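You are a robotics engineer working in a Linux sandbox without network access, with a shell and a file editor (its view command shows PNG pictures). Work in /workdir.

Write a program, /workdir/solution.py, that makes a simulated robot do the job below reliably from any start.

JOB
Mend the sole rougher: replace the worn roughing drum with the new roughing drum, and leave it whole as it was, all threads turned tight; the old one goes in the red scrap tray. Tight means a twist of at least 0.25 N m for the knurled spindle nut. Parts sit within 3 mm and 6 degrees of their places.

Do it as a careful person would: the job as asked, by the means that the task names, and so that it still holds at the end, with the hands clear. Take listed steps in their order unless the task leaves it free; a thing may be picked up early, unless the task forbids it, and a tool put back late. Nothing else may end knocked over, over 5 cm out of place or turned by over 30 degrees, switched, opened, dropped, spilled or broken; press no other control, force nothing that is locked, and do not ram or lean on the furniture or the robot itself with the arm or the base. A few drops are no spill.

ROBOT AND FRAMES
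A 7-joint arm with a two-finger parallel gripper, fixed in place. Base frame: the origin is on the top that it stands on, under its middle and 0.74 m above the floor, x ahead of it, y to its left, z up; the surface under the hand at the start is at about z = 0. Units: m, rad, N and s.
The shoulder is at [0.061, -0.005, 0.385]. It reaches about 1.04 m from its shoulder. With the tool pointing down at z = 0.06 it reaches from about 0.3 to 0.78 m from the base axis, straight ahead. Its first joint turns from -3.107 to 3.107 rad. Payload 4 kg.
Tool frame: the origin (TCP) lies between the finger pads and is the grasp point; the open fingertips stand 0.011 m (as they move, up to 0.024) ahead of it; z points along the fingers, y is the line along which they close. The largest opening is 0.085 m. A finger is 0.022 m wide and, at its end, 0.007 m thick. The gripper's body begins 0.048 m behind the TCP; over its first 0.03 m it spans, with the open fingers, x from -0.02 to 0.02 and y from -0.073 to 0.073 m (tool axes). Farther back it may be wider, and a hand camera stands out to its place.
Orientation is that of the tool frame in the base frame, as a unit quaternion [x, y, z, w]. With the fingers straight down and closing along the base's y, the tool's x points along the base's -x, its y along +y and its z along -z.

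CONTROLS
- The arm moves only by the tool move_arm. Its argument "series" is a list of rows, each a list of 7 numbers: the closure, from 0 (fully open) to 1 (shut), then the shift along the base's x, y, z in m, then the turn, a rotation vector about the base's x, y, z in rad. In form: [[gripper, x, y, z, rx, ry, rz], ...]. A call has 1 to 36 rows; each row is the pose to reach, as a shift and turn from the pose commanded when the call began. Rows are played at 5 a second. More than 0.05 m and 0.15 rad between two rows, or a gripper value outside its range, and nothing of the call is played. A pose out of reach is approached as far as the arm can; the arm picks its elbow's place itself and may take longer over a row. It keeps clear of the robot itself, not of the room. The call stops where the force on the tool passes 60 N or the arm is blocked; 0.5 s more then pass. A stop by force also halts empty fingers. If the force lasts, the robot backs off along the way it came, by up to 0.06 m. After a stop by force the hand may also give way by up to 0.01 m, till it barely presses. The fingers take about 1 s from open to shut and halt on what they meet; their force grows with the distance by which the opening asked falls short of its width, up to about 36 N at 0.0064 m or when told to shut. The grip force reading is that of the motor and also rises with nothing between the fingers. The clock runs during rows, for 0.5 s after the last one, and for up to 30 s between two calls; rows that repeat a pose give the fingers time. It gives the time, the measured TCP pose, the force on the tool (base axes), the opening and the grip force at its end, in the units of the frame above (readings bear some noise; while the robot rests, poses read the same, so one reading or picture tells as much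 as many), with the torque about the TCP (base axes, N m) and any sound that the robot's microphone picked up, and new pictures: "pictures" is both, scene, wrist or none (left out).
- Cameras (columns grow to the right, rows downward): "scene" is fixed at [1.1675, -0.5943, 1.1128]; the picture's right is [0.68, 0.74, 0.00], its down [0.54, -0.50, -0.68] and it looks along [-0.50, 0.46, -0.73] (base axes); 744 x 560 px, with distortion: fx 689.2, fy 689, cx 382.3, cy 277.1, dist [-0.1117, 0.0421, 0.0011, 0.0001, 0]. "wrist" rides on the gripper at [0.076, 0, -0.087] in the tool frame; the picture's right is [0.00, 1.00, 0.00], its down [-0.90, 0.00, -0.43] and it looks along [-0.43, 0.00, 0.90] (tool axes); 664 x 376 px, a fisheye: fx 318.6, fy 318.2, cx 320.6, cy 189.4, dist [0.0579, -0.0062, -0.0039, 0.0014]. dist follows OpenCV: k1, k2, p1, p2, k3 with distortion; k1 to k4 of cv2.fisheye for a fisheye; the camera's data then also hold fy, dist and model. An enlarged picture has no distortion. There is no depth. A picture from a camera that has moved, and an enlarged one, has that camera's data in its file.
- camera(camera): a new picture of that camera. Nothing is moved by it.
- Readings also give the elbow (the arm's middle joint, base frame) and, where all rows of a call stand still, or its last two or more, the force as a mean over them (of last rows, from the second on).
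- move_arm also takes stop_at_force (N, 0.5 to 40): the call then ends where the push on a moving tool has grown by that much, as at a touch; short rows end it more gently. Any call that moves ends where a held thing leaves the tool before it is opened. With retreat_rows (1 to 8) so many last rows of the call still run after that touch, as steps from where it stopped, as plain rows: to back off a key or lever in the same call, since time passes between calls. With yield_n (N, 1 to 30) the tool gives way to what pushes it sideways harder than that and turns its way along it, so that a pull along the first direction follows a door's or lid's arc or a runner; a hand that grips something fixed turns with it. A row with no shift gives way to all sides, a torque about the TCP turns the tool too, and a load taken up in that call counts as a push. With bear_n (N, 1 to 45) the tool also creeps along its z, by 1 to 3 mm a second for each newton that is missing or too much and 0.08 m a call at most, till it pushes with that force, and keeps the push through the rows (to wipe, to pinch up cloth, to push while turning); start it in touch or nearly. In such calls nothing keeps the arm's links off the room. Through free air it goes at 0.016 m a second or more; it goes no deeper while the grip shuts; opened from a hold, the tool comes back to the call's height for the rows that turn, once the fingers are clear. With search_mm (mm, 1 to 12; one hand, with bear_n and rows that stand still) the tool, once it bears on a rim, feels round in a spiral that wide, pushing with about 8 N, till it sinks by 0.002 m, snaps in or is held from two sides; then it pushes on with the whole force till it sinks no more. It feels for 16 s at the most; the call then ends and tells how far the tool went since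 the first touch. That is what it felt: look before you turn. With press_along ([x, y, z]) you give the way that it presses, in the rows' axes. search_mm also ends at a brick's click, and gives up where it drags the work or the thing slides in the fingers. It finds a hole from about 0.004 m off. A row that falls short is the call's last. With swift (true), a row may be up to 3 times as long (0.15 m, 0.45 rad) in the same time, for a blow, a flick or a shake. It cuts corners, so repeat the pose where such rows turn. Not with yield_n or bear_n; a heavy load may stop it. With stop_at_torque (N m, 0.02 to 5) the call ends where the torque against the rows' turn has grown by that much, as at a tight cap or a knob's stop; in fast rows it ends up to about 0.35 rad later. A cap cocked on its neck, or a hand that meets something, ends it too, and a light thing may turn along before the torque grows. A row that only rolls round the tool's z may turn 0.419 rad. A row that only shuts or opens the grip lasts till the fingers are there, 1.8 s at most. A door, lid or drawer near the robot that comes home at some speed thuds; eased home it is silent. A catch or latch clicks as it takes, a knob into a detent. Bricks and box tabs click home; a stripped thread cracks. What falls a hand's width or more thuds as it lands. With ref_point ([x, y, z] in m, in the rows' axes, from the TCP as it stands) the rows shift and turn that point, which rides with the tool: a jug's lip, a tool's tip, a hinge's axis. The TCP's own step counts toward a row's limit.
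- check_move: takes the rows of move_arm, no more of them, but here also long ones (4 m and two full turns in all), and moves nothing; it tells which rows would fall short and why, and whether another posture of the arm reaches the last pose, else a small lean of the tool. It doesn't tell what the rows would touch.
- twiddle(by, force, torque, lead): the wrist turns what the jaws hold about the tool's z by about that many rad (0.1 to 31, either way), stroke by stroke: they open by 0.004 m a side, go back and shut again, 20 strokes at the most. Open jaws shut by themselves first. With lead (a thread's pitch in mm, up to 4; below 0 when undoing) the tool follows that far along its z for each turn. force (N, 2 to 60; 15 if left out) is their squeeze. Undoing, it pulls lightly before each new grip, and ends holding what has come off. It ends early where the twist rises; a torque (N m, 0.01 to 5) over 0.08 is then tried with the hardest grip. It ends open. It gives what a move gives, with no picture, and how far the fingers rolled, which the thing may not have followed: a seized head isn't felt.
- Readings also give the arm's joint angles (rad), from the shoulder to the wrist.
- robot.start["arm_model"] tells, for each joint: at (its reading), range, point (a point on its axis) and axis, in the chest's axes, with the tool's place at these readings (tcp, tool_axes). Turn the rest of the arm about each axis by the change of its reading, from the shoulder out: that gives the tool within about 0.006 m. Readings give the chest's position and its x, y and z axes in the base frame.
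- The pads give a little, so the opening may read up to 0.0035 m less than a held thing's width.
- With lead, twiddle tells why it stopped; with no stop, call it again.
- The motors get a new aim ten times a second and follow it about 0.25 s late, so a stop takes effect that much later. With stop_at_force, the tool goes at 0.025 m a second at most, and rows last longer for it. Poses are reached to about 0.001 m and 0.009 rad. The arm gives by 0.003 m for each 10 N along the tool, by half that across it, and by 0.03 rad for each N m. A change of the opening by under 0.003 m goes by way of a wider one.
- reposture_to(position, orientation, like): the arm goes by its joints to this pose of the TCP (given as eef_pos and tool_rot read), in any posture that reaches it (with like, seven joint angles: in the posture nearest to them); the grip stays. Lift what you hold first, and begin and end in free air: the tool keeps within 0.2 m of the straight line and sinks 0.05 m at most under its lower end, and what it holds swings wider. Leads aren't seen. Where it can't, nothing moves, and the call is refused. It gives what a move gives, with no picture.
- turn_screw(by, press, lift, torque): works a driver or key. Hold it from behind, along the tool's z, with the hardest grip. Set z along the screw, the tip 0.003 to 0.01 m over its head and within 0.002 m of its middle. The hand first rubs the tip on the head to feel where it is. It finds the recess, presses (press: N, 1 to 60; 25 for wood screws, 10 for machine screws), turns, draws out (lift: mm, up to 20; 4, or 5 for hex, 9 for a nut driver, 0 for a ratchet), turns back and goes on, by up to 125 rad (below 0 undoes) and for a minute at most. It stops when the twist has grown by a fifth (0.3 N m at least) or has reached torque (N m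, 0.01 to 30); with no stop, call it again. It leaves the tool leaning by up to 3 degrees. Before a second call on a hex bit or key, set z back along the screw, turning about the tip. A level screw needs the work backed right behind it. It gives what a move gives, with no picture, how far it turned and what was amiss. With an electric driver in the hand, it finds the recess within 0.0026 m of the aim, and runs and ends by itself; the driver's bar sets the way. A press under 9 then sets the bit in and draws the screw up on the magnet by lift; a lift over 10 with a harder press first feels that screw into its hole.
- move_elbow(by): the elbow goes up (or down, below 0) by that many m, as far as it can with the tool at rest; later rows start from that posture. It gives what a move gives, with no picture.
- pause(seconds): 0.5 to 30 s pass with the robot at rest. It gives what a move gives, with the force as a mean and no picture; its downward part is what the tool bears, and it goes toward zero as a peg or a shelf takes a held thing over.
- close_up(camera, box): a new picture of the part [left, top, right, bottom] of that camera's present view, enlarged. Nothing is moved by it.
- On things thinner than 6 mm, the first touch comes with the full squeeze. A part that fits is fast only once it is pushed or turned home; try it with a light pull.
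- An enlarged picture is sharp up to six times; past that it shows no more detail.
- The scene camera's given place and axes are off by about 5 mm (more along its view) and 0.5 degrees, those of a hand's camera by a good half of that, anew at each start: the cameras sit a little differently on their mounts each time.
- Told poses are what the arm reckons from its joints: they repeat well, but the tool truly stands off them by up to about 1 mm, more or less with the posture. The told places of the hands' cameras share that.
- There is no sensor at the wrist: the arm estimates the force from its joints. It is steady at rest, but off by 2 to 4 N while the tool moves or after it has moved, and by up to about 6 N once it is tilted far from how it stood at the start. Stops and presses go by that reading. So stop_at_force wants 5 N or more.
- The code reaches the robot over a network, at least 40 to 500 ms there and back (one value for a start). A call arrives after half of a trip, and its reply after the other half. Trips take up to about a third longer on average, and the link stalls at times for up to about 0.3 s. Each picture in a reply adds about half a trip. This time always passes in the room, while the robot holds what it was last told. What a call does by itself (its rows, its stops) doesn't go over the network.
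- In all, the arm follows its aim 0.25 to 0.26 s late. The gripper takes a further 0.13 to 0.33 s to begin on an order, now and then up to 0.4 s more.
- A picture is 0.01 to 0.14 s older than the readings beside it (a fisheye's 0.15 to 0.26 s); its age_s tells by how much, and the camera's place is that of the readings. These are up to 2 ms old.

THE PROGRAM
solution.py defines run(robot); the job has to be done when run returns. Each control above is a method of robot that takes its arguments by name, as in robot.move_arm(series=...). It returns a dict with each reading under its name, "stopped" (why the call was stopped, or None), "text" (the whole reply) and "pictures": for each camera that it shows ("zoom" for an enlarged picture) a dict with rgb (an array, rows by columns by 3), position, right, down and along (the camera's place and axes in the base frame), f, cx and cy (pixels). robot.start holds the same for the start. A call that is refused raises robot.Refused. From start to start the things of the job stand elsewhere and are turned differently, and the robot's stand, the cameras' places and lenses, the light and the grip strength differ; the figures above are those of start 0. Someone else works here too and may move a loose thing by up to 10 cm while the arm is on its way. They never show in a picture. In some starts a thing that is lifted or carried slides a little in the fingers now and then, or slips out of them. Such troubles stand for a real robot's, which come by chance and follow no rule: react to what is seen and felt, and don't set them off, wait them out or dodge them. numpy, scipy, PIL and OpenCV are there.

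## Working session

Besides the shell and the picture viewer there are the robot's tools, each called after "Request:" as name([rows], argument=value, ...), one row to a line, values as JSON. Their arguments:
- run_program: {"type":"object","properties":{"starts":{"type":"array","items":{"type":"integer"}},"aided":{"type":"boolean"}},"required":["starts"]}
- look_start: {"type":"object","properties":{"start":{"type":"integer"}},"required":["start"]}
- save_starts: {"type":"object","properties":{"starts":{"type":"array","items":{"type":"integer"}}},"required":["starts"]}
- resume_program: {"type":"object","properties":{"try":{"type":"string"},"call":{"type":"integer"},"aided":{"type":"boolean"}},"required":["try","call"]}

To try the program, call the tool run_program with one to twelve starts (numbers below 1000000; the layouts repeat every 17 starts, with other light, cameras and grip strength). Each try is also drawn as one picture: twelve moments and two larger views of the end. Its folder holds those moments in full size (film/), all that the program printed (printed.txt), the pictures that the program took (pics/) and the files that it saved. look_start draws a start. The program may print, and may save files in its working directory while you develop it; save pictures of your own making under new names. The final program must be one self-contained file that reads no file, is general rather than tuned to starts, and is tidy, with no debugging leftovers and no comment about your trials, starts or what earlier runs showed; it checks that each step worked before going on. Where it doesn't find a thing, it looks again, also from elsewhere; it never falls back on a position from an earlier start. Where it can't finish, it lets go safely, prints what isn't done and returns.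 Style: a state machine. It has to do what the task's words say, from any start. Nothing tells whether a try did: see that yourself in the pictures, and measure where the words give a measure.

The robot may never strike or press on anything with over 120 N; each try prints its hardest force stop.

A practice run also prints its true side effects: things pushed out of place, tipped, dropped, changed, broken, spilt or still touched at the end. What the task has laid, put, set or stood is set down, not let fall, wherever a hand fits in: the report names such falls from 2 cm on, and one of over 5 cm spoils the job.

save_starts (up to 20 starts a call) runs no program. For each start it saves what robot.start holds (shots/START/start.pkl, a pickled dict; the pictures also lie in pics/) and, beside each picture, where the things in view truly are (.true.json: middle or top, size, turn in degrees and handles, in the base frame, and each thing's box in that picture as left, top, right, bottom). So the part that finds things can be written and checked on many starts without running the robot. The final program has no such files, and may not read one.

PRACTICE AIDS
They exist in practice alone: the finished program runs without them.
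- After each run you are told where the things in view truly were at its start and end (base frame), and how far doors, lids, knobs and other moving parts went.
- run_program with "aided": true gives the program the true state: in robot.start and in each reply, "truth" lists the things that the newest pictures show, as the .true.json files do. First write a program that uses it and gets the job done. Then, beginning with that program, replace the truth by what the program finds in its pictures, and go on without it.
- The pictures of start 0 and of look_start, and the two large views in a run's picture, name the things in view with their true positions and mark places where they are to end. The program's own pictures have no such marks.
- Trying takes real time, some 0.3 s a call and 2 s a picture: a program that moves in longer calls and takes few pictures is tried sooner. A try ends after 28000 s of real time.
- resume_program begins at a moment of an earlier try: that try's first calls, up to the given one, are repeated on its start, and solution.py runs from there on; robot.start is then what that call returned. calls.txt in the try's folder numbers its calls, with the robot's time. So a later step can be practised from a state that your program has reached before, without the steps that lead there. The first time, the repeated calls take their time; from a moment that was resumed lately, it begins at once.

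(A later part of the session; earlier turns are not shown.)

```bash
cd /workdir; cat dev/d_arm.py
```

```text
# ---------------------------------------------------------------- the arm

SHOULDER = np.array([0.06, 0.0, 0.385])
UPPER_ARM, FOREARM, HAND = 0.4208, 0.3144, 0.3095
WIDEST = 0.085
HALF_TURN = frame(turn=(0, 0, np.pi))


class Setback(Exception):
    """A move or a look did not come out as planned."""


class Dropped(Setback):
    """The held part has left the fingers."""


def azimuth(position):
    return np.arctan2(position[1] - SHOULDER[1], position[0] - SHOULDER[0])


def forearm_axes(joints):
    return frame(turn=(0, 0, joints[0])) @ frame(turn=(0, joints[1] + joints[3], 0))


def joints_for(tool):
    """The posture with the elbow straight above the line from shoulder to wrist."""
    wrist = tool[:3, 3] - HAND * tool[:3, 2] - SHOULDER
    bend = np.arccos(np.clip((wrist @ wrist - UPPER_ARM ** 2 - FOREARM ** 2) / (2 * UPPER_ARM * FOREARM), -1, 1))
    pitch = (np.arctan2(np.hypot(*wrist[:2]), wrist[2])
             - np.arctan2(FOREARM * np.sin(bend), UPPER_ARM + FOREARM * np.cos(bend)))
    joints = np.array([np.arctan2(wrist[1], wrist[0]), pitch, 0, bend, 0, 0, 0])
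    hand = (inverse(forearm_axes(joints)) @ tool @ HALF_TURN)[:3, :3]
    sign = 1 if hand[0, 2] >= 0 else -1
    joints[4:] = (-np.arctan2(sign * hand[1, 2], sign * hand[0, 2]), sign * np.arccos(np.clip(hand[2, 2], -1, 1)),
                  -np.arctan2(sign * hand[2, 1], -sign * hand[2, 0]))
    return joints


def tool_at(joints):
    elbow = frame(SHOULDER, (0, 0, joints[0])) @ frame(turn=(0, joints[1], 0)) @ frame(UPPER_ARM * UP)
    wrist = frame(elbow[:3, 3]) @ forearm_axes(joints) @ frame(FOREARM * UP, -joints[4] * UP)
    return wrist @ frame(turn=(0, joints[5], 0)) @ frame(HAND * UP, -joints[6] * UP) @ HALF_TURN


def slack(joints):
    """How far the posture keeps from the ends of the joints' travel."""
    return min(2.9 - abs(joints[0]), joints[3] - 0.2, 2.5 - joints[3], 1.98 - abs(joints[5]), 2.7 - abs(joints[6]))


def strain(tool):
    """What a pose costs the arm: a rolled, straight or overbent wrist, and joints near their ends."""
    joints = joints_for(tool)
    if slack(joints) < 0:
        return np.inf
    straight = max(0.0, 0.3 - joints[5])
    return (0.15 + straight) * abs(joints[6]) + 2 * straight + 5 * max(0.0, 0.2 - slack(joints))


def hand_spheres(opening):
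    """Spheres (x, y, z, radius) in the tool frame that cover fingers, palm, cameras and wrist."""
    tip, half = fingertip(opening), opening / 2
    side = [(x, half + 0.004, tip - back, 0.0045) for x in (-0.007, 0.007) for back in (0.004, 0.014, 0.024, 0.034)]
    side += [(0, half + 0.008, tip - 0.025, 0.009), (0, half + 0.013, tip - 0.045, 0.014),
             (0, half / 2 + 0.032, -0.045, 0.015), (0, 0.053, -0.068, 0.021), (0, 0.025, -0.068, 0.021),
             (0.055, 0.03, -0.155, 0.025), (-0.046, 0.008, -0.105, 0.018), (-0.046, 0.008, -0.125, 0.018)]
    middle = [(0, 0, -0.068, 0.02), (0.083, 0, -0.107, 0.025), *((0, 0, -z, 0.045) for z in np.arange(0.12, 0.33, 0.04))]
    return np.vstack([side, np.multiply(side, (1, -1, 1, 1)), middle])


def gaps(tools, spheres, bodies):
    """For each sphere, the least gap that it keeps from the bodies over all the tool poses."""
    return (distance_to(bodies, np.array([apply(tool, spheres[:, :3]) for tool in tools])) - spheres[:, 3]).min(0)


def backed(tool, by):
    return tool @ frame(-by * UP)


def steps_between(start, end, stride):
    count = np.ceil(max(1, np.linalg.norm(end[:3, 3] - start[:3, 3]) / stride,
                        np.linalg.norm(turn_between(start, end)) / 0.13))
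    return [blend(start, end, k / count) for k in range(1, int(count) + 1)]


class Arm:
    """Moves the tool to absolute poses, and notices when it falls short or loses what it holds."""

    def __init__(self, robot):
        self.robot, self.reading = robot, robot.start
        self.aim, self.width, self.mount = self.tool, WIDEST, np.eye(4)
        self.held_width = None

    @property
    def tool(self):
        return frame(self.reading["eef_pos"], Rotation.from_quat(self.reading["tool_rot"]).as_rotvec())

    def view(self, camera="wrist"):
        picture = self.reading["pictures"][camera]
        return View(picture, self.tool, self.reading["opening"], self.mount) if camera == "wrist" else View(picture)

    def play(self, poses, **options):
        """Goes through the poses; tells whether a touch that was asked for ended the move."""
        for first in range(0, len(poses), 20):
            part = poses[first:first + 20]
            rows = [[1 - self.width / WIDEST, *(pose[:3, 3] - self.aim[:3, 3]), *turn_between(self.aim, pose)]
                    for pose in part]
            self.reading = self.robot.move_arm(series=np.array(rows).tolist(), **options)
            stopped = self.reading["stopped"] or ""
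            touched = "as much as was asked" in stopped
            failed = (stopped and not touched) or "out of reach" in self.reading["text"]
            if touched:
                way = part[-1][:3, 3] - self.aim[:3, 3]
                self.aim = blend(self.aim, part[-1], (self.tool - self.aim)[:3, 3] @ way / (way @ way))
            else:
                self.aim = self.tool if failed else part[-1]
            if self.held_width and ("left the tool" in stopped or self.reading["opening"] < self.held_width - 0.004):
                raise Dropped("it has left the fingers")
            if failed and "left the tool" not in stopped:
                raise Setback(stopped or "a pose is out of reach")
            if touched:
                return True
        return False

    def line(self, target, stride=0.03):
        self.play(steps_between(self.aim, target, stride))

    def press_to(self, target):
        """Creeps towards the target till the tool stops twice at one place; tells whether it met anything."""
        last = None
        for _ in range(8):
            if not self.play(steps_between(self.aim, target, 0.005), stop_at_force=8):
                return False
            here = self.aim[:3, 3]
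            if np.linalg.norm(target[:3, 3] - here) < 0.011 or last is not None and np.linalg.norm(here - last) < 0.001:
                break
            last = here
        return True

    def set_fingers(self, width):
        self.width, self.held_width = float(np.clip(width, 0, WIDEST)), None
        self.play([self.aim] * 3)

    def look(self, cameras="wrist"):
        self.play([self.aim] * 2, pictures=cameras)
        return self.view()

    def twiddle(self, **options):
        self.reading = self.robot.twiddle(**options)
        self.aim = self.tool
        return self.reading["stopped"] or ""

    def contorted(self):
        angles = self.reading["joint angles"]
        return abs(angles[2]) > 0.7 or abs(angles[4]) > 1.9

    def unwind(self, height):
        """Rises into free air and takes the plain posture there."""
        for _ in range(2):
            with contextlib.suppress(Setback):
                self.line(raised(self.aim, max(0.0, height - self.aim[2, 3])))
        bearing = azimuth(self.aim[:3, 3])
        home = hand_pose((*(SHOULDER[:2] + 0.42 * np.array([np.cos(bearing), np.sin(bearing)])), height), bearing)
        try:
            self.reading = self.robot.reposture_to(
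                position=home[:3, 3].tolist(), orientation=Rotation.from_matrix(home[:3, :3]).as_quat().tolist(),
                like=joints_for(home).tolist())
        except self.robot.Refused as refusal:
            raise Setback(f"the arm cannot change its posture: {refusal}")
        self.aim = self.tool if self.reading["stopped"] else home

    def route(self, target, spheres, bodies):
        """Up, across by the joints, and down to the target: the lowest such way that keeps clear of the bodies."""
        angles = self.reading["joint angles"]
        lifts = (0, 0.03, 0.06, 0.1, 0.15, 0.2, 0.26, 0.33)
        for first, last in sorted(itertools.product(lifts, repeat=2), key=sum):
            tops = raised(self.aim, first), raised(target, last)
            start, end = map(joints_for, tops)
            start[6] += 2 * np.pi * round((angles[4] + angles[6] - start[4] - start[6]) / (2 * np.pi))
            if slack(end) < 0 or (first and not 0.2 < start[3] < 2.5):
                continue
            knots = [tool_at(start + share * (end - start)) for share in np.linspace(0, 1, 9)]
            length = sum(np.linalg.norm(b[:3, 3] - a[:3, 3]) for a, b in zip(knots, knots[1:]))
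            turn = sum(np.linalg.norm(turn_between(a, b)) for a, b in zip(knots, knots[1:]))
            shares = np.linspace(0, 1, int(max(length / 0.032, turn / 0.12)) + 2)
            across = [tops[0], *(tool_at(start + share * (end - start)) for share in shares[1:-1]), tops[1]]
            if gaps(across, spheres, bodies).min() > 0.02:
                corners = [self.aim, *across, target]
                return [pose for a, b in zip(corners, corners[1:]) if not np.allclose(a, b, atol=1e-5)
                        for pose in steps_between(a, b, 0.04)]
        raise Setback("there is no clear way")

    def travel(self, target, bodies, load=np.zeros((0, 3))):
        """Takes the hand, with a load given as points in the tool frame, to a pose in free air."""
        spheres = np.vstack([hand_spheres(max(self.width, self.reading["opening"])), np.pad(load, ((0, 0), (0, 1)))])
        height = 0.38 + load[:, 2].max(initial=0)
        if self.contorted():
            self.unwind(height)
        try:
            self.play(self.route(target, spheres, bodies))
        except Dropped:
            raise
        except Setback:
            self.unwind(height)
            self.play(self.route(target, spheres, bodies))
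```

```bash
cd /workdir; sed -n 1,330p dev/e_job.py
```

```text
# ---------------------------------------------------------------- the parts and how they are held

Hold = collections.namedtuple("Hold", "centre width floor headings")
Grasp = collections.namedtuple("Grasp", "cost tool pose hold")
ALL_ROUND = np.arange(24) * np.pi / 12
SQUEEZE = 0.0055
PITCH, TIGHT = 1.75, 0.4
TILT_RANGE = (-0.8, 1.05)


@dataclasses.dataclass(eq=False)
class Part:
    name: str
    shape: Shape
    seat: float  # height of its foot on the machine
    holds: list  # the usual one first; the fingertips keep above a hold's floor
    period: float = 0.0  # the least turn about its axis after which it looks the same; 0 for a round part
    tilt: float = 0.0  # the hand's usual tilt, which keeps the palm off the spindle
    reversible: bool = False


guard = Part("guard", GUARD, BLOCK_TOP, [Hold((0, 0.0117, 0.137), 0.014, 0.130, (0, np.pi)),
                                         Hold((0, 0.0117, 0.137), 0.042, 0.130, (np.pi / 2, -np.pi / 2))], 2 * np.pi)
nut = Part("spindle nut", NUT, 0.128, [Hold((0, 0, 0.011), 0.036, 0.004, np.arange(10) * np.pi / 5)], np.pi / 5)
flange = Part("clamp flange", FLANGE, 0.116, [Hold((0, 0, 0.006), 0.0405, 0.002, ALL_ROUND)], reversible=True)
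brush = Part("brass brush", BRUSH, 0.092, [Hold((0, 0, 0.018), 0.0343, 0.0145, ALL_ROUND),
                                           Hold((0, 0, 0.006), 0.070, 0.002, ALL_ROUND)])
spacer = Part("spacer", SPACER, 0.078, [Hold((0, 0, 0.007), 0.0285, 0.002, ALL_ROUND)], reversible=True)
worn_drum, new_drum = (
    Part(name, shape, 0.042, [Hold((0, 0, 0.018), 0.052, 0.005, ALL_ROUND)], tilt=0.61, reversible=True)
    for name, shape in (("worn drum", WORN_DRUM), ("new drum", NEW_DRUM)))

ASIDE, IN_TRAY, SEATED = "laid aside", "put in the scrap tray", "fitted to the machine"
STACK = [spacer, brush, flange, nut, guard]
STEPS = [*((part, ASIDE) for part in STACK[::-1]), (worn_drum, IN_TRAY), *((part, SEATED) for part in [new_drum, *STACK])]

LEVEL = (0.01, 0.01, 0.001, 0, 0, 0.15)
LOOSE = (0.01, 0.01, 0.01, 0.15, 0.15, 0.15)
SEEN = 0.42


def hand_on(hold, heading, tilt):
    """The tool's pose in the frame of a part that it grips."""
    tool = frame(hold.centre) @ backed(hand_pose((0, 0, 0), heading, tilt), fingertip(hold.width) - hold.width / 7)
    return raised(tool, hold.floor - lowest_fingertip(tool, hold)) if abs(tilt) < 1.1 else tool


def lowest_fingertip(tool, hold):
    corners = [(x, y, fingertip(hold.width)) for x in (-0.011, 0.011) for y in (-hold.width / 2, hold.width / 2)]
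    return apply(tool, corners)[:, 2].min()


def bottom_of(part, pose):
    return apply(pose, part.shape.points)[:, 2].min()


def turned_over(part, pose):
    return pose @ frame(part.shape.middle, (np.pi, 0, 0)) @ frame(-part.shape.middle)


def apart(first, second):
    return np.linalg.norm(first[:2, 3] - second[:2, 3])


def stances(part, leans, level):
    """The ways in which a part may rest on a level, at some leans of its axis, with its middle over the origin."""
    poses = []
    for lean in leans:
        if part.reversible and lean > np.pi / 2:
            continue
        steep = abs(np.sin(lean)) < 0.01
        rolls = np.arange(8) * np.pi / 4 if part is guard and not steep else [0]
        period = part.period if steep else np.pi if part.reversible and lean == np.pi / 2 else 2 * np.pi
        for turn, roll in itertools.product(turns_of(part.shape, period), rolls):
            pose = turn @ frame(turn=(0, lean, 0)) @ upright(0, 0, 0, roll) @ frame(-part.shape.middle)
            poses.append(raised(pose, level - bottom_of(part, pose)))
    return poses


# ---------------------------------------------------------------- the job

class State(enum.Enum):
    SURVEY, CHOOSE, APPROACH, GRASP, UNSCREW, LIFT, CARRY, LOWER, SCREW, RELEASE, HUNT, GIVE_UP, FINISH, DONE = range(14)


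class Mending:
    """The state machine: each state is the method of its name, and gives the next state."""

    def __init__(self, robot):
        self.arm = Arm(robot)
        self.steps = list(STEPS)
        self.machine = self.tray = self.leaflet = None
        self.scene_shift = np.eye(4)
        self.spots = self.room = None  # places on the table, and how much bare table lies round each
        self.places = {}  # where each part was last seen or put
        self.grip = self.held = None  # the chosen grasp, and the part's pose in the tool frame while it is held
        self.goal = self.setting = None  # where the held part is going, and the pose that it is to have there
        self.failures = []  # tool poses that did not work in this step
        self.troubles, self.tight = 0, False

    @property
    def part(self):
        return self.steps[0][0]

    def run(self):
        state = State.SURVEY
        while state is not State.DONE:
            try:
                state = getattr(self, state.name.lower())()
            except (Setback, self.arm.robot.Refused) as setback:
                state = self.recover(state, setback)

    def recover(self, state, setback):
        print(f"{state.name.lower()} ({self.part.name if self.steps else 'end'}): {setback}")
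        self.troubles += 1
        if state in (State.GIVE_UP, State.FINISH):
            return State.FINISH if state is State.GIVE_UP else State.DONE
        if isinstance(setback, Dropped):
            self.places[self.part], self.held, self.arm.held_width = self.arm.tool @ self.held, None, None
        if self.troubles > 10:
            return State.GIVE_UP
        if state is State.SURVEY:
            return State.SURVEY
        return State.HUNT if self.held is None else State.LIFT

    # ------------------------------------------------------------ what is where

    def bodies(self, without=None):
        fixed = [(BASE, self.machine), (SPINDLE, self.machine), (ROBOT_STAND, np.eye(4)),
                 (TRAY_WALLS, self.tray), (LEAFLET_STAND, self.leaflet)]
        loose = [(part.shape, pose) for part, pose in self.places.items() if part is not without]
        return [(shape, pose) for shape, pose in fixed + loose if pose is not None]

    def on_axis(self, pose):
        return apart(pose, self.machine) < 0.005 and pose[2, 3] > 0.03 and lean_of(pose) < 0.15

    def achieved(self, part, goal):
        pose = self.places[part]
        if goal == IN_TRAY:
            middle = apply(inverse(self.tray) @ pose, part.shape.middle)
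            return np.abs(middle[:2]).max() < 0.045 and middle[2] < 0.036
        if goal == ASIDE:
            return lean_of(pose) < 0.1 and pose[2, 3] < 0.003 and self.room_at(pose[None, :3, 3], part)[0] > -0.025
        seat = raised(self.machine, part.seat)
        turned = abs(wrap(yaw_of(pose) - yaw_of(seat))) if part is guard else 0
        return (np.linalg.norm(pose[:3, 3] - seat[:3, 3]) < 0.003 and max(lean_of(pose), turned) < 0.07
                and (self.tight or part is not nut))

    def room_at(self, spots, part):
        """By how much the part, stood on each spot, would leave more room than the fingers need."""
        others = [body for body in self.bodies(part) if body[0] is not GUARD] + [(TRAY, self.tray)]
        room = distance_to(others, spots * (1, 1, 0) + 0.003 * UP)
        if part is not guard and guard in self.places:
            room = np.minimum(room, np.linalg.norm(spots[:, :2] - self.places[guard][:2, 3], axis=1) - 0.09)
        return room - self.footprint(part)

    @staticmethod
    def footprint(part):
        return 0.085 if part is guard else part.shape.points[:, 0].max() + 0.03

    def parking_spots(self, part):
        """Free places on the table in easy reach, the best first; the tall guard keeps away from the work."""
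        room = np.minimum(self.room - self.footprint(part), self.room_at(self.spots, part))
        reach = np.linalg.norm(self.spots[:, :2] - SHOULDER[:2], axis=1)
        way = np.linalg.norm(self.spots[:, :2] - self.machine[:2, 3], axis=1)
        merit = 10 * np.minimum(room, 0.015) + np.minimum(self.room, 0.09)
        merit -= 10 * np.maximum(0, np.maximum(0.37 - reach, reach - 0.62))
        if part is guard:
            work = [np.linalg.norm(self.spots[:, :2] - pose[:2, 3], axis=1) for pose in (self.tray, self.places[new_drum])]
            merit += 0.5 * np.minimum(np.min(work, 0), 0.2) - 0.3 * np.abs(way - 0.3)
        else:
            merit -= 0.3 * way
        for _ in range(10):
            spot = self.spots[merit.argmax()]
            merit[np.linalg.norm(self.spots - spot, axis=1) < 0.04] = -np.inf
            yield frame(spot)

    def map_table(self, views):
        """Finds the bare table round the machine."""
        x, y = np.meshgrid(np.arange(-0.45, 0.45, 0.01), np.arange(-0.32, 0.2, 0.01))
        cells = apply(self.machine, np.column_stack([x.ravel(), y.ravel(), np.zeros(x.size)]))
        votes = np.zeros(x.size)
        for view in views:
            pixels = view.project(cells)
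            seen = look_up(view.open, pixels) * ~hidden_by(self.bodies(), view.pose[:3, 3], cells)
            votes += seen * (3.0 * (look_up(view.colours, pixels) >> list(COLOURS).index("table") & 1) - 2)
        bare = np.pad((votes > 0).reshape(x.shape), 1).astype(np.uint8)
        self.spots, self.room = cells, 0.01 * cv2.distanceTransform(bare, cv2.DIST_L2, 5)[1:-1, 1:-1].ravel()

    # ------------------------------------------------------------ looking

    def travel(self, target):
        load = np.zeros((0, 3)) if self.held is None else apply(self.held, self.part.shape.points[::5])
        self.arm.travel(target, [(TABLE, np.eye(4)), *self.bodies()], load)

    def look_over(self, position, height, roll, cameras="wrist"):
        """A picture from above a place, or from as near to it as the arm can come in the clear."""
        way = position[:2] - SHOULDER[:2]
        above = SHOULDER[:2] + way * np.clip(np.linalg.norm(way), 0.28, 0.64) / np.linalg.norm(way)
        tool = hand_pose((*above, height), azimuth(position) + roll)
        while gaps([tool], hand_spheres(WIDEST), self.bodies()).min() < 0.04 and tool[2, 3] < 0.38:
            tool = raised(tool, 0.02)
        self.travel(tool)
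        return self.arm.look(cameras)

    def scene_view(self):
        view = self.arm.view("scene")
        view.pose = self.scene_shift @ view.pose
        return view

    def look_about(self, first):
        """Pictures from above one place after another, beginning with the given one."""
        places = [first]
        for swing, reach in itertools.product((0.55, -0.55, 0, 1.1, -1.1), (0.6, 0.35)):
            bearing = azimuth(first) + swing
            places.append(SHOULDER + reach * np.array([np.cos(bearing), np.sin(bearing), 0]))
        for place in places:
            views = [self.look_over(place, 0.38, -1.2), self.look_over(place, 0.38, 1.2, "both")]
            yield place, views + [self.scene_view()]

    def find_machine(self):
        def batches():
            yield [self.arm.view(camera) for camera in ("scene", "wrist") if camera in self.arm.reading["pictures"]]
            yield from (views for _, views in self.look_about(self.arm.aim[:3, 3]))

        for views in batches():
            sighting = best_of(search(MACHINE, [view], turns_of(MACHINE), SHOULDER, 0.85, LEVEL) for view in views)
            if sighting.rating > SEEN:
                return sighting.pose
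        raise Setback("the machine is nowhere to be seen")

    def calibrate(self, views):
        """Finds the machine's exact pose together with the error of the wrist camera's mount."""
        stance = upright(0, 0, 0, yaw_of(self.machine))
        seeming = [search(MACHINE, [view], [stance], self.machine[:3, 3], 0.02, LEVEL) for view in views]
        if min(sighting.rating for sighting in seeming) < 0.25:
            raise Setback("the machine does not show from all sides")
        places = np.array([sighting.pose[:3, 3] * (1, 1, 0) for sighting in seeming])
        axes = np.array([np.hstack([np.eye(3), -view.pose[:3, :3]]) for view in views])
        solved = np.linalg.solve(np.einsum("vij,vik->jk", axes, axes) + np.diag([0, 0, 9, 0.1, 0.1, 0.1]),
                                 np.einsum("vij,vi->j", axes, places))
        for view in views:
            view.pose = view.pose @ frame(solved[3:])
        start = upright(*solved[:2], 0, yaw_of(seeming[0].pose))
        sighting = fit(MACHINE, start, views, (0.003, 0.003, 0.0003, 0, 0, 0.03), (),
                       (0.004,) * 3 + (0.006,) * 3, (6, 5, 4, 3, 2, 2))
        if sighting.rating < SEEN:
            raise Setback("the views of the machine do not agree")
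        for view in views:
            view.pose = view.pose @ sighting.mount
        self.machine, self.arm.mount = sighting.pose, self.arm.mount @ frame(solved[3:]) @ sighting.mount

    def find_on_table(self, name, shape, turns, views, around):
        """Looks for a standing thing in the given pictures, and then from elsewhere."""
        others = [body for body in self.bodies() if body[0] is not TRAY_WALLS or shape is not TRAY]
        for place, views in itertools.chain([(around, views)], self.look_about(around)):
            for batch in [views, *([view] for view in views)]:
                sighting = search(shape, batch, turns, place, 0.55, LEVEL, others)
                if sighting.rating > SEEN:
                    return sighting.pose
        raise Setback(f"the {name} is nowhere to be seen")

    def sight(self, view):
        """Looks for the part where it is believed to be, or as far from there as someone may have pushed it."""
        part, pose = self.part, self.places[self.part]
        standing, threaded = lean_of(pose) < 0.01, self.on_axis(pose)
        turns = turns_of(part.shape, part.period if standing and not (threaded and part is guard) else 0)
        stance = shifted(pose, -pose[:3, 3] * (1, 1, 0))
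        doubt = (0.001, 0.001, 0.004, 0.02, 0.02, 0.15) if threaded else LEVEL if standing else np.divide(LOOSE, 4)
        if threaded:
            return best_of(fit(part.shape, pose @ turn, [view], doubt, self.bodies(part)) for turn in turns)
        for extent in (0.01, 0.13):
            sighting = search(part.shape, [view], [turn @ stance for turn in turns], pose[:3, 3], extent, doubt,
                              self.bodies(part))
            if sighting.rating > 0.65:
                break
        return sighting

    def measure_held(self, view):
        """Finds how the part sits between the fingers now."""
        part, tool = self.part, self.arm.tool
        steps = 0.001 * tool[:3, [0, 2]].T
        turns = turns_of(part.shape, part.period if part is nut else 0)
        scans = [view.scan(part.shape, shifted(tool @ self.held @ turn, slide * steps[1]), steps)
                 for turn in turns for slide in (0, 12)]
        starts = [tool @ self.held, *(pose for _, pose in sorted(scans, key=lambda scan: -scan[0])[:3])]
        sighting = best_of(fit(part.shape, pose, [view], (0.004, 0.004, 0.006, 0.04, 0.04, 0.1), self.bodies())
                           for pose in starts)
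        if sighting.rating > SEEN:
            self.held = inverse(tool) @ sighting.pose
        return sighting.rating > SEEN

    def find_fallen(self, views, around, extent):
        """Looks for the part in any position: on the table, on the machine's base, or on the spindle."""
        part = self.part
        stacked = [bottom_of(other, pose) + 2 * other.shape.middle[2] for other, pose in self.places.items()
                   if other not in (part, guard) and self.on_axis(pose)]
        levels = [(0.0, around, extent), (BLOCK_TOP, self.machine[:3, 3], 0.1),
                  *((level, self.machine[:3, 3], 0.03) for level in (max(stacked, default=new_drum.seat), SPINDLE_TOP))]
        levels = [level for level in levels if np.abs(level[1] - around)[:2].max() < extent + level[2]]
        found = []
        for leans in ((0, np.pi / 2, np.pi), np.radians((25, 55, 125, 155))):
            found += [search(part.shape, views, stances(part, leans, level), *region, LOOSE, self.bodies(part))
                      for level, *region in levels if len(stances(part, leans, level))]
            if best_of(found).rating > 0.62:
                break
        return best_of(found)

    def settled(self, pose):
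        """The pose, stood exactly upright on the table or centred on the spindle if it nearly is so."""
        part = self.part
        if part.reversible and lean_of(pose) > np.pi / 2:
            pose = turned_over(part, pose)
        if lean_of(pose) < 0.12 and abs(pose[2, 3]) < 0.004:
            return upright(*pose[:2, 3], 0, yaw_of(pose))
        if self.on_axis(pose) and part is not guard:
            return upright(*self.machine[:2, 3], pose[2, 3], yaw_of(pose))
        return pose

    # ------------------------------------------------------------ planning

    def cheapest(self, options, opening, lift):
        """The grasp with the least cost, once reach, nearness to other things and earlier failures count in."""
        spheres, bodies, rated = hand_spheres(opening), self.bodies(self.part), []
        for option in options:
            tool = option.tool
            cost = option.cost + max(strain(pose) for pose in (tool, backed(tool, 0.12), raised(tool, lift)))
            cost += sum(2 for pose in self.failures if apart(pose, tool) < 0.02
```

```bash
cd /workdir; sed -n 330,800p dev/e_job.py; cat dev/z_log.py
```

```text
            cost += sum(2 for pose in self.failures if apart(pose, tool) < 0.02
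                        and np.linalg.norm(turn_between(pose, tool)) < 0.3)
            if cost < np.inf and gaps([tool], spheres, [(TABLE, np.eye(4))]).min() > -0.001:
                rated.append(option._replace(cost=cost))
        best = None
        for option in sorted(rated, key=lambda option: option.cost):
            if best is not None and option.cost > best.cost:
                break
            sweep = [move(option.tool, by) for move in (backed, raised) for by in (0, 0.015, 0.035, 0.06, 0.09, 0.12)]
            gap = gaps(sweep, spheres, bodies)
            cost = option.cost + 1500 * (np.maximum(0, 0.015 - gap) ** 2).sum()
            if gap.min() > -0.003 and (best is None or cost < best.cost):
                best = option._replace(cost=cost)
        return best

    def grasps(self):
        """All the ways to grip the part. One that is not upright is gripped askew, so that it can be set down erect."""
        part, seen = self.part, self.places[self.part]
        standing = lean_of(seen) < 0.3
        tilts = part.tilt + np.array([0, 0.3, 0.6]) if standing else np.arange(-2.6, 1.1, 0.1)
        poses = [seen, turned_over(part, seen)] if part.reversible and not standing else [seen]
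        for pose, (rank, hold), tilt in itertools.product(poses, enumerate(part.holds), tilts):
            for heading in hold.headings:
                tool = pose @ hand_on(hold, heading, tilt)
                if tool[2, 2] > -0.25 or (tool[2, 0] < -0.2 and not standing) or abs(tool[2, 1]) > 0.7:
                    continue
                tool = raised(tool, max(0.0, bottom_of(part, pose) + 0.0015 - lowest_fingertip(tool, hold)))
                cost = 4 * abs(tilt - np.clip(tilt, *TILT_RANGE)) + 3 * abs(tool[2, 1])
                if standing:
                    cost += 3 * rank + 4 * (tilt - part.tilt)
                else:
                    cost += 0.5 * abs(tilt) + 20 * (part is brush and (rank == 0) == (abs(tilt) > 1.1))
                if part is guard and standing:
                    cost += min(1.0, strain(raised(self.machine, part.seat) @ inverse(pose) @ tool))
                yield Grasp(cost, tool, pose, hold)

    def placing(self, setting):
        """The tool's pose that gives the held part its setting, or comes as near to that as the hand can tilt."""
        tool = setting @ inverse(self.held)
        tilt = np.arctan2(tool[2, 0], -tool[2, 2])
        screwing = self.part is nut and self.goal == SEATED
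        if screwing or tilt != np.clip(tilt, *TILT_RANGE):
            tool = hand_pose((0, 0, 0), heading_of(tool), 0 if screwing else np.clip(tilt, *TILT_RANGE))
            pose = tool @ self.held
            tool = shifted(tool, setting[:3, 3] - (*pose[:2, 3], bottom_of(self.part, pose)))
        return raised(tool, max(0.0, 0.0005 - lowest_fingertip(tool, self.grip.hold)))

    def plan_setting(self):
        """Chooses where and at which turn the held part goes down, and gives the tool's pose for that."""
        part, goal = self.steps[0]
        grip = inverse(self.grip.pose) @ self.grip.tool
        tilt = np.arccos(np.clip(-grip[2, 2], -1, 1))
        fit_for_goal = self.grip.hold is part.holds[0] and lean_of(self.grip.pose) < 0.3
        fit_for_goal &= part is not nut or (tilt < 0.1 and lean_of(frame(turn=(np.pi, 0, 0)) @ self.held) < 0.12)
        choices = [(ASIDE, spot) for spot in self.parking_spots(part)]
        if goal != ASIDE and fit_for_goal:
            choices.insert(0, (goal, raised(self.tray, TRAY_FLOOR) if goal == IN_TRAY else raised(self.machine, part.seat)))
        for self.goal, place in choices:
            place = upright(*place[:3, 3], yaw_of(self.machine))
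            yaws = [0] if part is guard and self.goal == SEATED else wrap(ALL_ROUND)
            settings = [place @ upright(0, 0, 0, yaw) for yaw in yaws]
            options = [Grasp(abs(yaw) if part is guard else 0, self.placing(setting), setting, self.grip.hold)
                       for yaw, setting in zip(yaws, settings)]
            best = self.cheapest(options, self.grip.hold.width + 0.014, self.hover_height(place))
            if best is not None:
                self.setting = best.pose
                return best.tool
        raise Setback("there is no place to put it")

    def hover_height(self, place):
        """How far over its place a part has to be before it may move sideways."""
        return SPINDLE_TOP + 0.032 - place[2, 3] if apart(place, self.machine) < 0.06 else 0.055

    # ------------------------------------------------------------ the states

    def survey(self):
        self.machine, self.places = None, {}
        self.machine = self.find_machine()
        self.places = {guard: raised(self.machine, guard.seat)}
        middle = self.machine[:3, 3]
        tour = ((0.38, -np.pi / 2), (0.26, -np.pi / 2), (0.26, 0), (0.26, np.pi / 2), (0.38, np.pi / 2), (0.38, 0))
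        views = [self.look_over(middle, height, roll, "both" if k == 5 else "wrist") for k, (height, roll) in enumerate(tour)]
        self.calibrate(views)
        self.places = {part: raised(self.machine, part.seat) for part in [worn_drum, *STACK]}
        wide = [views[0], *views[4:]]
        stance = upright(0, 0, 0, yaw_of(self.machine))
        seeming = search(MACHINE, [self.arm.view("scene")], [stance], middle, 0.03, LEVEL)
        if seeming.rating > SEEN:
            self.scene_shift = self.machine @ inverse(seeming.pose)
            wide.append(self.scene_view())
        behind = apply(self.machine, (0, 0.25, 0))
        leaflet = search(LEAFLET, wide, [upright(0, 0, 0, yaw) @ stance for yaw in np.arange(-0.56, 0.6, 0.07)],
                         behind, 0.35, LEVEL, self.bodies())
        self.leaflet = leaflet.pose if leaflet.rating > 0.25 else None
        self.tray = self.find_on_table("scrap tray", TRAY, turns_of(TRAY, np.pi / 2), wide, middle)
        self.places[new_drum] = self.find_on_table(new_drum.name, NEW_DRUM, [np.eye(4)], wide, middle)
        self.map_table(views)
        return State.CHOOSE

    def choose(self):
        while self.steps and self.achieved(*self.steps[0]):
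            self.steps.pop(0)
            self.troubles, self.failures = 0, []
        return State.APPROACH if self.steps else State.FINISH

    def approach(self):
        """Comes down on the part in two stages and looks at each, as it may be moved meanwhile."""
        part = self.part
        for _ in range(5):
            self.grip = self.cheapest(self.grasps(), self.opening_for(part.holds[0]), self.hover_height(self.places[part]))
            if self.grip is None:
                raise Setback("it cannot be reached")
            self.arm.width = self.opening_for(self.grip.hold)
            self.travel(backed(self.grip.tool, 0.12))
            for distance in (0.12, 0.04):
                self.arm.line(backed(self.grip.tool, distance))
                believed, sighting = self.places[part], self.sight(self.arm.look())
                if self.on_axis(believed) and (part is not nut or sighting.rating < SEEN):
                    return State.GRASP
                if sighting.rating < SEEN:
                    raise Setback("it is not where it was")
                self.places[part] = found = self.settled(sighting.pose)
                if not part.period and lean_of(found) < 0.01:
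                    found = upright(*found[:3, 3], yaw_of(self.grip.pose))
                change = found @ inverse(believed if part.period or lean_of(found) > 0.01 else self.grip.pose)
                moved = apart(found, believed) > (0.01 if distance > 0.1 else 0.004)
                if moved or np.linalg.norm(turn_between(np.eye(4), change)) > 0.2:
                    self.arm.line(backed(self.grip.tool, 0.12))
                    break
                self.grip = self.grip._replace(tool=change @ self.grip.tool, pose=change @ self.grip.pose)
            else:
                return State.GRASP
        raise Setback("it does not keep still")

    @staticmethod
    def opening_for(hold):
        return min(WIDEST, hold.width + 0.018)

    def grasp(self):
        tool, hold = self.grip.tool, self.grip.hold
        self.arm.line(backed(tool, 0.03))
        if self.arm.press_to(tool) and np.linalg.norm((self.arm.aim - tool)[:3, 3]) > 0.002:
            self.failures.append(tool)
            raise Setback("the fingers have met something")
        if self.part is nut and self.on_axis(self.grip.pose):
            return State.UNSCREW
        return self.close_on(hold.width - SQUEEZE, inverse(tool) @ self.grip.pose)

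    def close_on(self, width, held):
        self.arm.set_fingers(width)
        if abs(self.arm.reading["opening"] - self.grip.hold.width) > 0.004:
            self.failures.append(self.grip.tool)
            raise Setback("the fingers have not closed on it")
        self.arm.held_width, self.held = self.grip.hold.width, held
        del self.places[self.part]
        return State.LIFT

    def unscrew(self):
        self.tight, options = False, {}
        for _ in range(5):
            why = self.arm.twiddle(by=-25, force=20, lead=-PITCH, **options)
            if "come off" in why:
                return self.close_on(self.grip.hold.width - 0.0072, inverse(self.grip.tool) @ self.grip.pose)
            options = {"torque": 1.5} if why else {}
        raise Setback("it does not come off")

    def lift(self):
        pose = self.arm.aim @ self.held
        foot = frame((*pose[:2, 3], bottom_of(self.part, pose)))
        rise = self.hover_height(foot) if foot[2, 3] < SPINDLE_TOP + 0.03 else 0.0
        self.arm.line(raised(self.arm.aim, rise), 0.015)
        return State.CARRY

    def carry(self):
        """Takes the part over its place, and looks at how it is held and, at the tray, where that now stands."""
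        for _ in range(5):
            tool = self.plan_setting()
            if self.goal != IN_TRAY:
                self.travel(raised(tool, self.hover_height(self.setting)))
                self.measure_held(self.arm.look())
                return State.LOWER
            self.travel(raised(tool, 0.14))
            for height in (0.14, 0.06):
                self.arm.line(raised(self.placing(self.setting), height))
                view = self.arm.look()
                self.measure_held(view)
                before, self.tray = self.tray, self.sight_tray(view)
                self.setting[:2, 3] = self.tray[:2, 3]
                if apart(before, self.tray) > 0.01:
                    break
            else:
                return State.LOWER
        raise Setback("the tray does not keep still")

    def sight_tray(self, view):
        turns, around = turns_of(TRAY, np.pi / 2), self.tray[:3, 3]
        others = [body for body in self.bodies() if body[0] is not TRAY_WALLS]
        sighting = search(TRAY, [view], turns, around, 0.13, LEVEL, [*others, (self.part.shape, self.arm.tool @ self.held)])
        return sighting.pose if sighting.rating > SEEN else self.find_on_table("scrap tray", TRAY, turns, [], around)

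    def lower(self):
        """Lowers the part till it rests, and makes sure that it has come all the way down."""
        part, fitting = self.part, self.goal == SEATED
        tool = self.placing(self.setting)
        if fitting and self.failures:
            bearing = 2.4 * len(self.failures)
            tool = shifted(tool, 0.002 * np.array([np.cos(bearing), np.sin(bearing), 0]))
        rest = SPINDLE_TOP - 0.002 if part is nut and fitting else self.setting[2, 3]
        tool = raised(tool, rest - self.setting[2, 3])
        self.arm.line(raised(tool, self.hover_height(self.setting) - 0.012 - (rest - self.setting[2, 3])))
        if not fitting:
            self.arm.line(raised(tool, 0.012))
        touched = self.arm.press_to(raised(tool, -0.009))
        short = self.arm.aim[2, 3] - tool[2, 3]
        if touched and short > 0.0025 and self.measure_held(self.arm.look()):
            short = bottom_of(part, self.arm.tool @ self.held) - rest
        if not touched or short > (0.003 if fitting else 0.008):
            self.failures.append(tool)
            raise Setback("it has not come to rest in its place")
        return State.SCREW if part is nut and fitting else State.RELEASE

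    def screw(self):
        start, why = self.arm.aim[2, 3], ""
        self.held, self.arm.held_width, self.places[nut] = None, None, self.setting
        while not why and start - self.arm.aim[2, 3] < SPINDLE_TOP - nut.seat + 0.002:
            why = self.arm.twiddle(by=25, force=30, lead=PITCH, torque=TIGHT)
        self.tight = "torque asked for" in why and start - self.arm.aim[2, 3] > 0.008
        return State.RELEASE

    def release(self):
        """Lets go, backs off and looks at where the part has come to lie."""
        part = self.part
        toppling = self.held is not None and lean_of(self.arm.aim @ self.held) > 0.3
        self.places[part], self.held = self.setting, None
        self.arm.set_fingers(self.grip.hold.width + 0.014)
        self.arm.line(backed(self.arm.aim, 0.02), 0.01)
        self.arm.line(backed(self.arm.aim, 0.05))
        if toppling:
            return State.HUNT
        sighting = self.sight(self.arm.look())
        if sighting.rating < SEEN:
            raise Setback("it is not seen where it was put")
        self.places[part] = self.settled(sighting.pose) if self.goal != IN_TRAY else sighting.pose
        if self.goal == self.steps[0][1] and not self.achieved(*self.steps[0]):
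            raise Setback("it does not sit as it should")
        return State.CHOOSE

    def hunt(self):
        """Looks for a part whose place is in doubt: from high above, and then from close by and from two sides."""
        part = self.part
        self.arm.set_fingers(max(self.arm.width, self.arm.reading["opening"] + 0.012))
        self.arm.line(backed(self.arm.aim, 0.07 if self.arm.aim[2, 3] < 0.3 else 0.0), 0.015)
        lost = self.places[part][:3, 3]
        self.places[part] = frame(lost * (1, 1, 0)) if part is guard else self.places[part]
        self.arm.width = WIDEST
        for place, views in self.look_about(lost):
            rough = self.find_fallen(views, place, 0.3)
            if rough.rating < 0.3:
                continue
            self.places[part], middle = rough.pose, apply(rough.pose, part.shape.middle)
            views = [self.look_over(middle, middle[2] + part.shape.radius + 0.09, roll) for roll in (1.3, 0, -1.3)]
            exact = self.find_fallen(views, apply(rough.pose, part.shape.middle), 0.015)
            if exact.rating > SEEN:
                self.places[part] = self.settled(exact.pose)
                return State.CHOOSE
        print(f"The {part.name} is nowhere to be seen.")
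        return State.GIVE_UP

    def give_up(self):
        """Sets down whatever is still held."""
        if self.held is not None:
            self.steps.insert(0, (self.part, ASIDE))
            try:
                for state in (self.lift, self.carry, self.lower, self.release):
                    state()
            finally:
                self.steps.pop(0)
        return State.FINISH

    def finish(self):
        for part, goal in self.steps:
            print(f"Not done: the {part.name} is not {goal}.")
        if not self.steps:
            print("The sole rougher is mended.")
        self.arm.set_fingers(max(self.arm.width, self.arm.reading["opening"] + 0.012))
        self.arm.line(raised(self.arm.aim, float(np.clip(0.34 - self.arm.aim[2, 3], 0, 0.12))))
        return State.DONE


def run(robot):
    Mending(robot).run()


# ---- DEV ONLY
import json as _json, time as _time
np.set_printoptions(precision=1,suppress=True,linewidth=200)
_N={'guard':'spindle guard','spindle nut':'knurled spindle nut','clamp flange':'clamp flange','brass brush':'brass brush','spacer':'spindle spacer','worn drum':'worn roughing drum','new drum':'new roughing drum'}
class _Tap:
    def __init__(s,r):
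        s.r=r; s.start=r.start; s.Refused=r.Refused; s.log=[]; s.tag='start'; s.n=0; s.out=open('trace.txt','w'); s.truth=None; s.note(r.start)
    def note(s,x):
        if x.get('pictures'):
            s.truth=x.get('truth')
            s.log.append(dict(tag=s.tag,call=s.n,tool=frame(x['eef_pos'],Rotation.from_quat(x['tool_rot']).as_rotvec()).tolist(),w=x['opening'],cams=list(x['pictures']),truth=x.get('truth')))
            _json.dump(s.log,open('log.json','w'))
    def say(s,*a): print(*a,file=s.out,flush=True)
    def __getattr__(s,name):
        def call(**k):
            x=getattr(s.r,name)(**k); s.n+=1; s.note(x)
            extra=[l[:150] for l in x['text'].split('\n') if l and not l.startswith('joints allow') and l.split(':')[0] not in ('mean force','time_s','eef_pos','tool_rot','contact_force','moment','opening','grasp_force','joint angles','elbow','chest position','chest axes')]
            s.say(f"  {s.n} {name}[{len(k.get('series',[]))}{' '+k['pictures'] if 'pictures' in k else ''}] t={x['time_s']} p={x['eef_pos']} F={x['contact_force']} w={x['opening']} g={x['grasp_force']} q={np.round(x['joint angles'],2).tolist()}",extra or '')
            return x
        return call
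    def err(s,part,pose):
        if pose is None: return 'none'
        for t in s.truth or []:
            if t['name']==_N[part.name]:
                return f"err={(apply(pose,part.shape.middle)-t['centre'])*1e3} lean={np.degrees(lean_of(pose)):.1f}/{t['tilt']}"+(f" yaw={np.degrees(wrap((yaw_of(pose)-np.radians(t['yaw']))*2*np.pi/part.period))*part.period/2/np.pi:.1f}" if part.period else '')
        return f'at={pose[:3,3]*1e3} lean={np.degrees(lean_of(pose)):.1f}'
def _wrap(cls,name,before=None,after=None):
    f=getattr(cls,name)
    def g(self,*a,**k):
        if before: before(self,*a)
        r=f(self,*a,**k)
        if after: after(self,r,*a)
        return r
    setattr(cls,name,g)
def _hook(tap):
    for st in State:
        if st is not State.DONE:
            def b(m,st=st):
                tap.tag=st.name.lower()+' '+(m.part.name if m.steps else ''); tap.say('STATE',tap.tag,m.steps[0][1] if m.steps else '')
                if st is State.GRASP: tap.say('  grip cost %.2f'%m.grip.cost,np.round(joints_for(m.grip.tool),2).tolist())
            _wrap(Mending,st.name.lower(),b)
    _wrap(Mending,'sight',None,lambda m,r,v:tap.say(f'  SIGHT {tap.tag} {r.rating:.2f}',tap.err(m.part,r.pose)))
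    _wrap(Mending,'find_fallen',None,lambda m,r,*a:(tap.say(f'  FALLEN {tap.tag} {r.rating:.2f}',tap.err(m.part,r.pose)),print(f'  FALLEN {r.rating:.2f}',tap.err(m.part,r.pose))))
    def bh(m,v): m._h=m.held
    _wrap(Mending,'measure_held',bh,lambda m,r,v:tap.say(f'  HELD {tap.tag} {r} shift={(m.held-m._h)[:3,3]*1e3}',tap.err(m.part,m.arm.tool@m.held)))
    _wrap(Mending,'calibrate',None,lambda m,r,v:tap.say('  CAL',m.machine[:3,3]*1e3,'%.2f'%np.degrees(yaw_of(m.machine)),m.arm.mount[:3,3]*1e3,np.round(np.degrees(turn_between(np.eye(4),m.arm.mount)),2).tolist(),tap.err(guard,raised(m.machine,.034))))
    _wrap(Mending,'survey',None,lambda m,r:tap.say('  SURVEY tray',m.tray[:3,3]*1e3,'leaflet',None if m.leaflet is None else m.leaflet[:3,3]*1e3,'drum',m.places[new_drum][:3,3]*1e3))
    _wrap(Mending,'recover',lambda m,st,e:(tap.say('SETBACK',st,repr(e)),print('call',tap.n,end=' ')))
    _wrap(Arm,'unwind',lambda a,h:tap.say('  UNWIND'))
def run(robot):
    tap=_Tap(robot); _hook(tap); m=Mending(tap); m.run(); print('cpu %.0f'%_time.process_time())
```

Request:
run_program(starts=[0], aided=true)

```text
start 0: the program ran to its end; ended at 2168 s after 848 calls; force stops 0; side effects: none; picture: runs/013_start0/film.png
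truly, at the start (base frame, m): new roughing drum middle [0.633, -0.118, 0.018], turned -74.0 degrees; brass brush middle [0.47, -0.005, 0.104], turned 0.0 degrees; clamp flange middle [0.47, -0.005, 0.122], turned 0.0 degrees; spindle guard middle [0.47, 0.008, 0.107], turned 0.0 degrees; knurled spindle nut middle [0.47, -0.005, 0.137], turned 0.0 degrees; worn roughing drum middle [0.47, -0.005, 0.06], turned 0.0 degrees; red scrap tray top [0.721, 0.052, 0.004], turned 14.0 degrees
truly, at the end (base frame, m): new roughing drum middle [0.781, 0.039, 0.047], turned 46.0 degrees; spindle spacer middle [0.633, -0.206, 0.007], turned -15.0 degrees; brass brush middle [0.553, 0.125, 0.012], turned 13.0 degrees; clamp flange middle [0.472, 0.126, 0.006], turned 30.0 degrees; spindle guard middle [0.4, -0.152, 0.073], turned 0.0 degrees; knurled spindle nut middle [0.564, -0.176, 0.009], turned -78.0 degrees; worn roughing drum middle [0.729, 0.051, 0.022], turned 47.0 degrees; red scrap tray top [0.733, 0.053, 0.004], turned 17.0 degrees; leaflet middle [0.485, 0.279, 0.133], turned 3.0 degrees
361.5  -29. ] lean=0.0/42
  FALLEN 0.51 err=[ 14.9 -44.8 -17.8] lean=56.6/42
  FALLEN 0.25 err=[  2.3 -26.7 -16.4] lean=52.4/42
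  FALLEN 0.39 err=[-116.9   -2.6  -23.3] lean=86.9/42
  FALLEN 0.29 err=[-96.4  13.3 -20.3] lean=87.3/42
  FALLEN 0.62 err=[ 0.2  0.2 -2.2] lean=40.9/42
  FALLEN 0.29 err=[ 11.4  -1.4 -21.8] lean=21.2/42
  FALLEN 0.42 err=[-67.8  47.  -14. ] lean=80.7/42
  FALLEN 0.30 err=[-80.8  52.2 -23.9] lean=88.8/42
call 683 hunt (new drum): stopped in row 8: the arm was blocked (hand on something outside); the commanded pose is now the measured one
  FALLEN 0.66 err=[ 0.2  0.2 -1.6] lean=41.4/42
  FALLEN 0.33 err=[  1.6 -10.8 -16.4] lean=28.7/42
  FALLEN 0.53 err=[ -2.3  41.2 -16.1] lean=95.4/42
  FALLEN 0.29 err=[-16.6  58.1 -12.5] lean=58.3/42
  FALLEN 0.00 err=[-325.9  342.2  -29. ] lean=0.0/42
  FALLEN 0.60 err=[ 13.7 -36.7  -3.8] lean=59.3/42
  FALLEN 0.30 err=[ -4.6 -16.9 -22.5] lean=26.8/42
  FALLEN 0.60 err=[-103.9   30.7  -21.4] lean=74.3/42
  FALLEN 0.30 err=[-98.2  42.4 -21.1] lean=97.2/42
  FALLEN 0.65 err=[ 0.3 -0.2 -1.3] lean=41.6/42
  FALLEN 0.32 err=[  9.1   0.  -17. ] lean=19.2/42
  FALLEN 0.41 err=[-83.1  46.8 -25.7] lean=96.4/42
  FALLEN 0.34 err=[-100.6   33.1  -12.4] lean=60.3/42
call 766 hunt (new drum): stopped in row 9: the arm was blocked (hand on something outside); the commanded pose is now the measured one
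  FALLEN 0.68 err=[ 0.3  0.1 -1.2] lean=41.5/42
  FALLEN 0.31 err=[  2.6  -7.4 -20. ] lean=32.9/42
  FALLEN 0.51 err=[ -4.2  44.8 -21.8] lean=95.3/42
  FALLEN 0.30 err=[-22.9  61.3 -19.3] lean=87.3/42
  FALLEN 0.00 err=[-326.3  364.2  -20.5] lean=90.0/42
  FALLEN 0.56 err=[ 13.8 -36.9  -4. ] lean=60.0/42
  FALLEN 0.25 err=[ -2.8 -26.6 -14.1] lean=52.6/42
  FALLEN 0.58 err=[-103.2   29.9  -20.1] lean=74.3/42
  FALLEN 0.30 err=[-95.2  25.7 -24.6] lean=87.9/42
  FALLEN 0.66 err=[ 0.3  0.  -1.4] lean=41.6/42
  FALLEN 0.29 err=[ -1.6  10.3 -26.9] lean=2.7/42
  FALLEN 0.42 err=[-81.2  50.  -26.2] lean=90.6/42
  FALLEN 0.27 err=[-76.4  53.2 -24.9] lean=89.0/42
call 846 hunt (new drum): stopped in row 8: the arm was blocked (hand on something outside); the commanded pose is now the measured one
Not done: the new drum is not fitted to the machine.
Not done: the spacer is not fitted to the machine.
Not done: the brass brush is not fitted to the machine.
Not done: the clamp flange is not fitted to the machine.
Not done: the spindle nut is not fitted to the machine.
Not done: the guard is not fitted to the machine.
cpu 325
```

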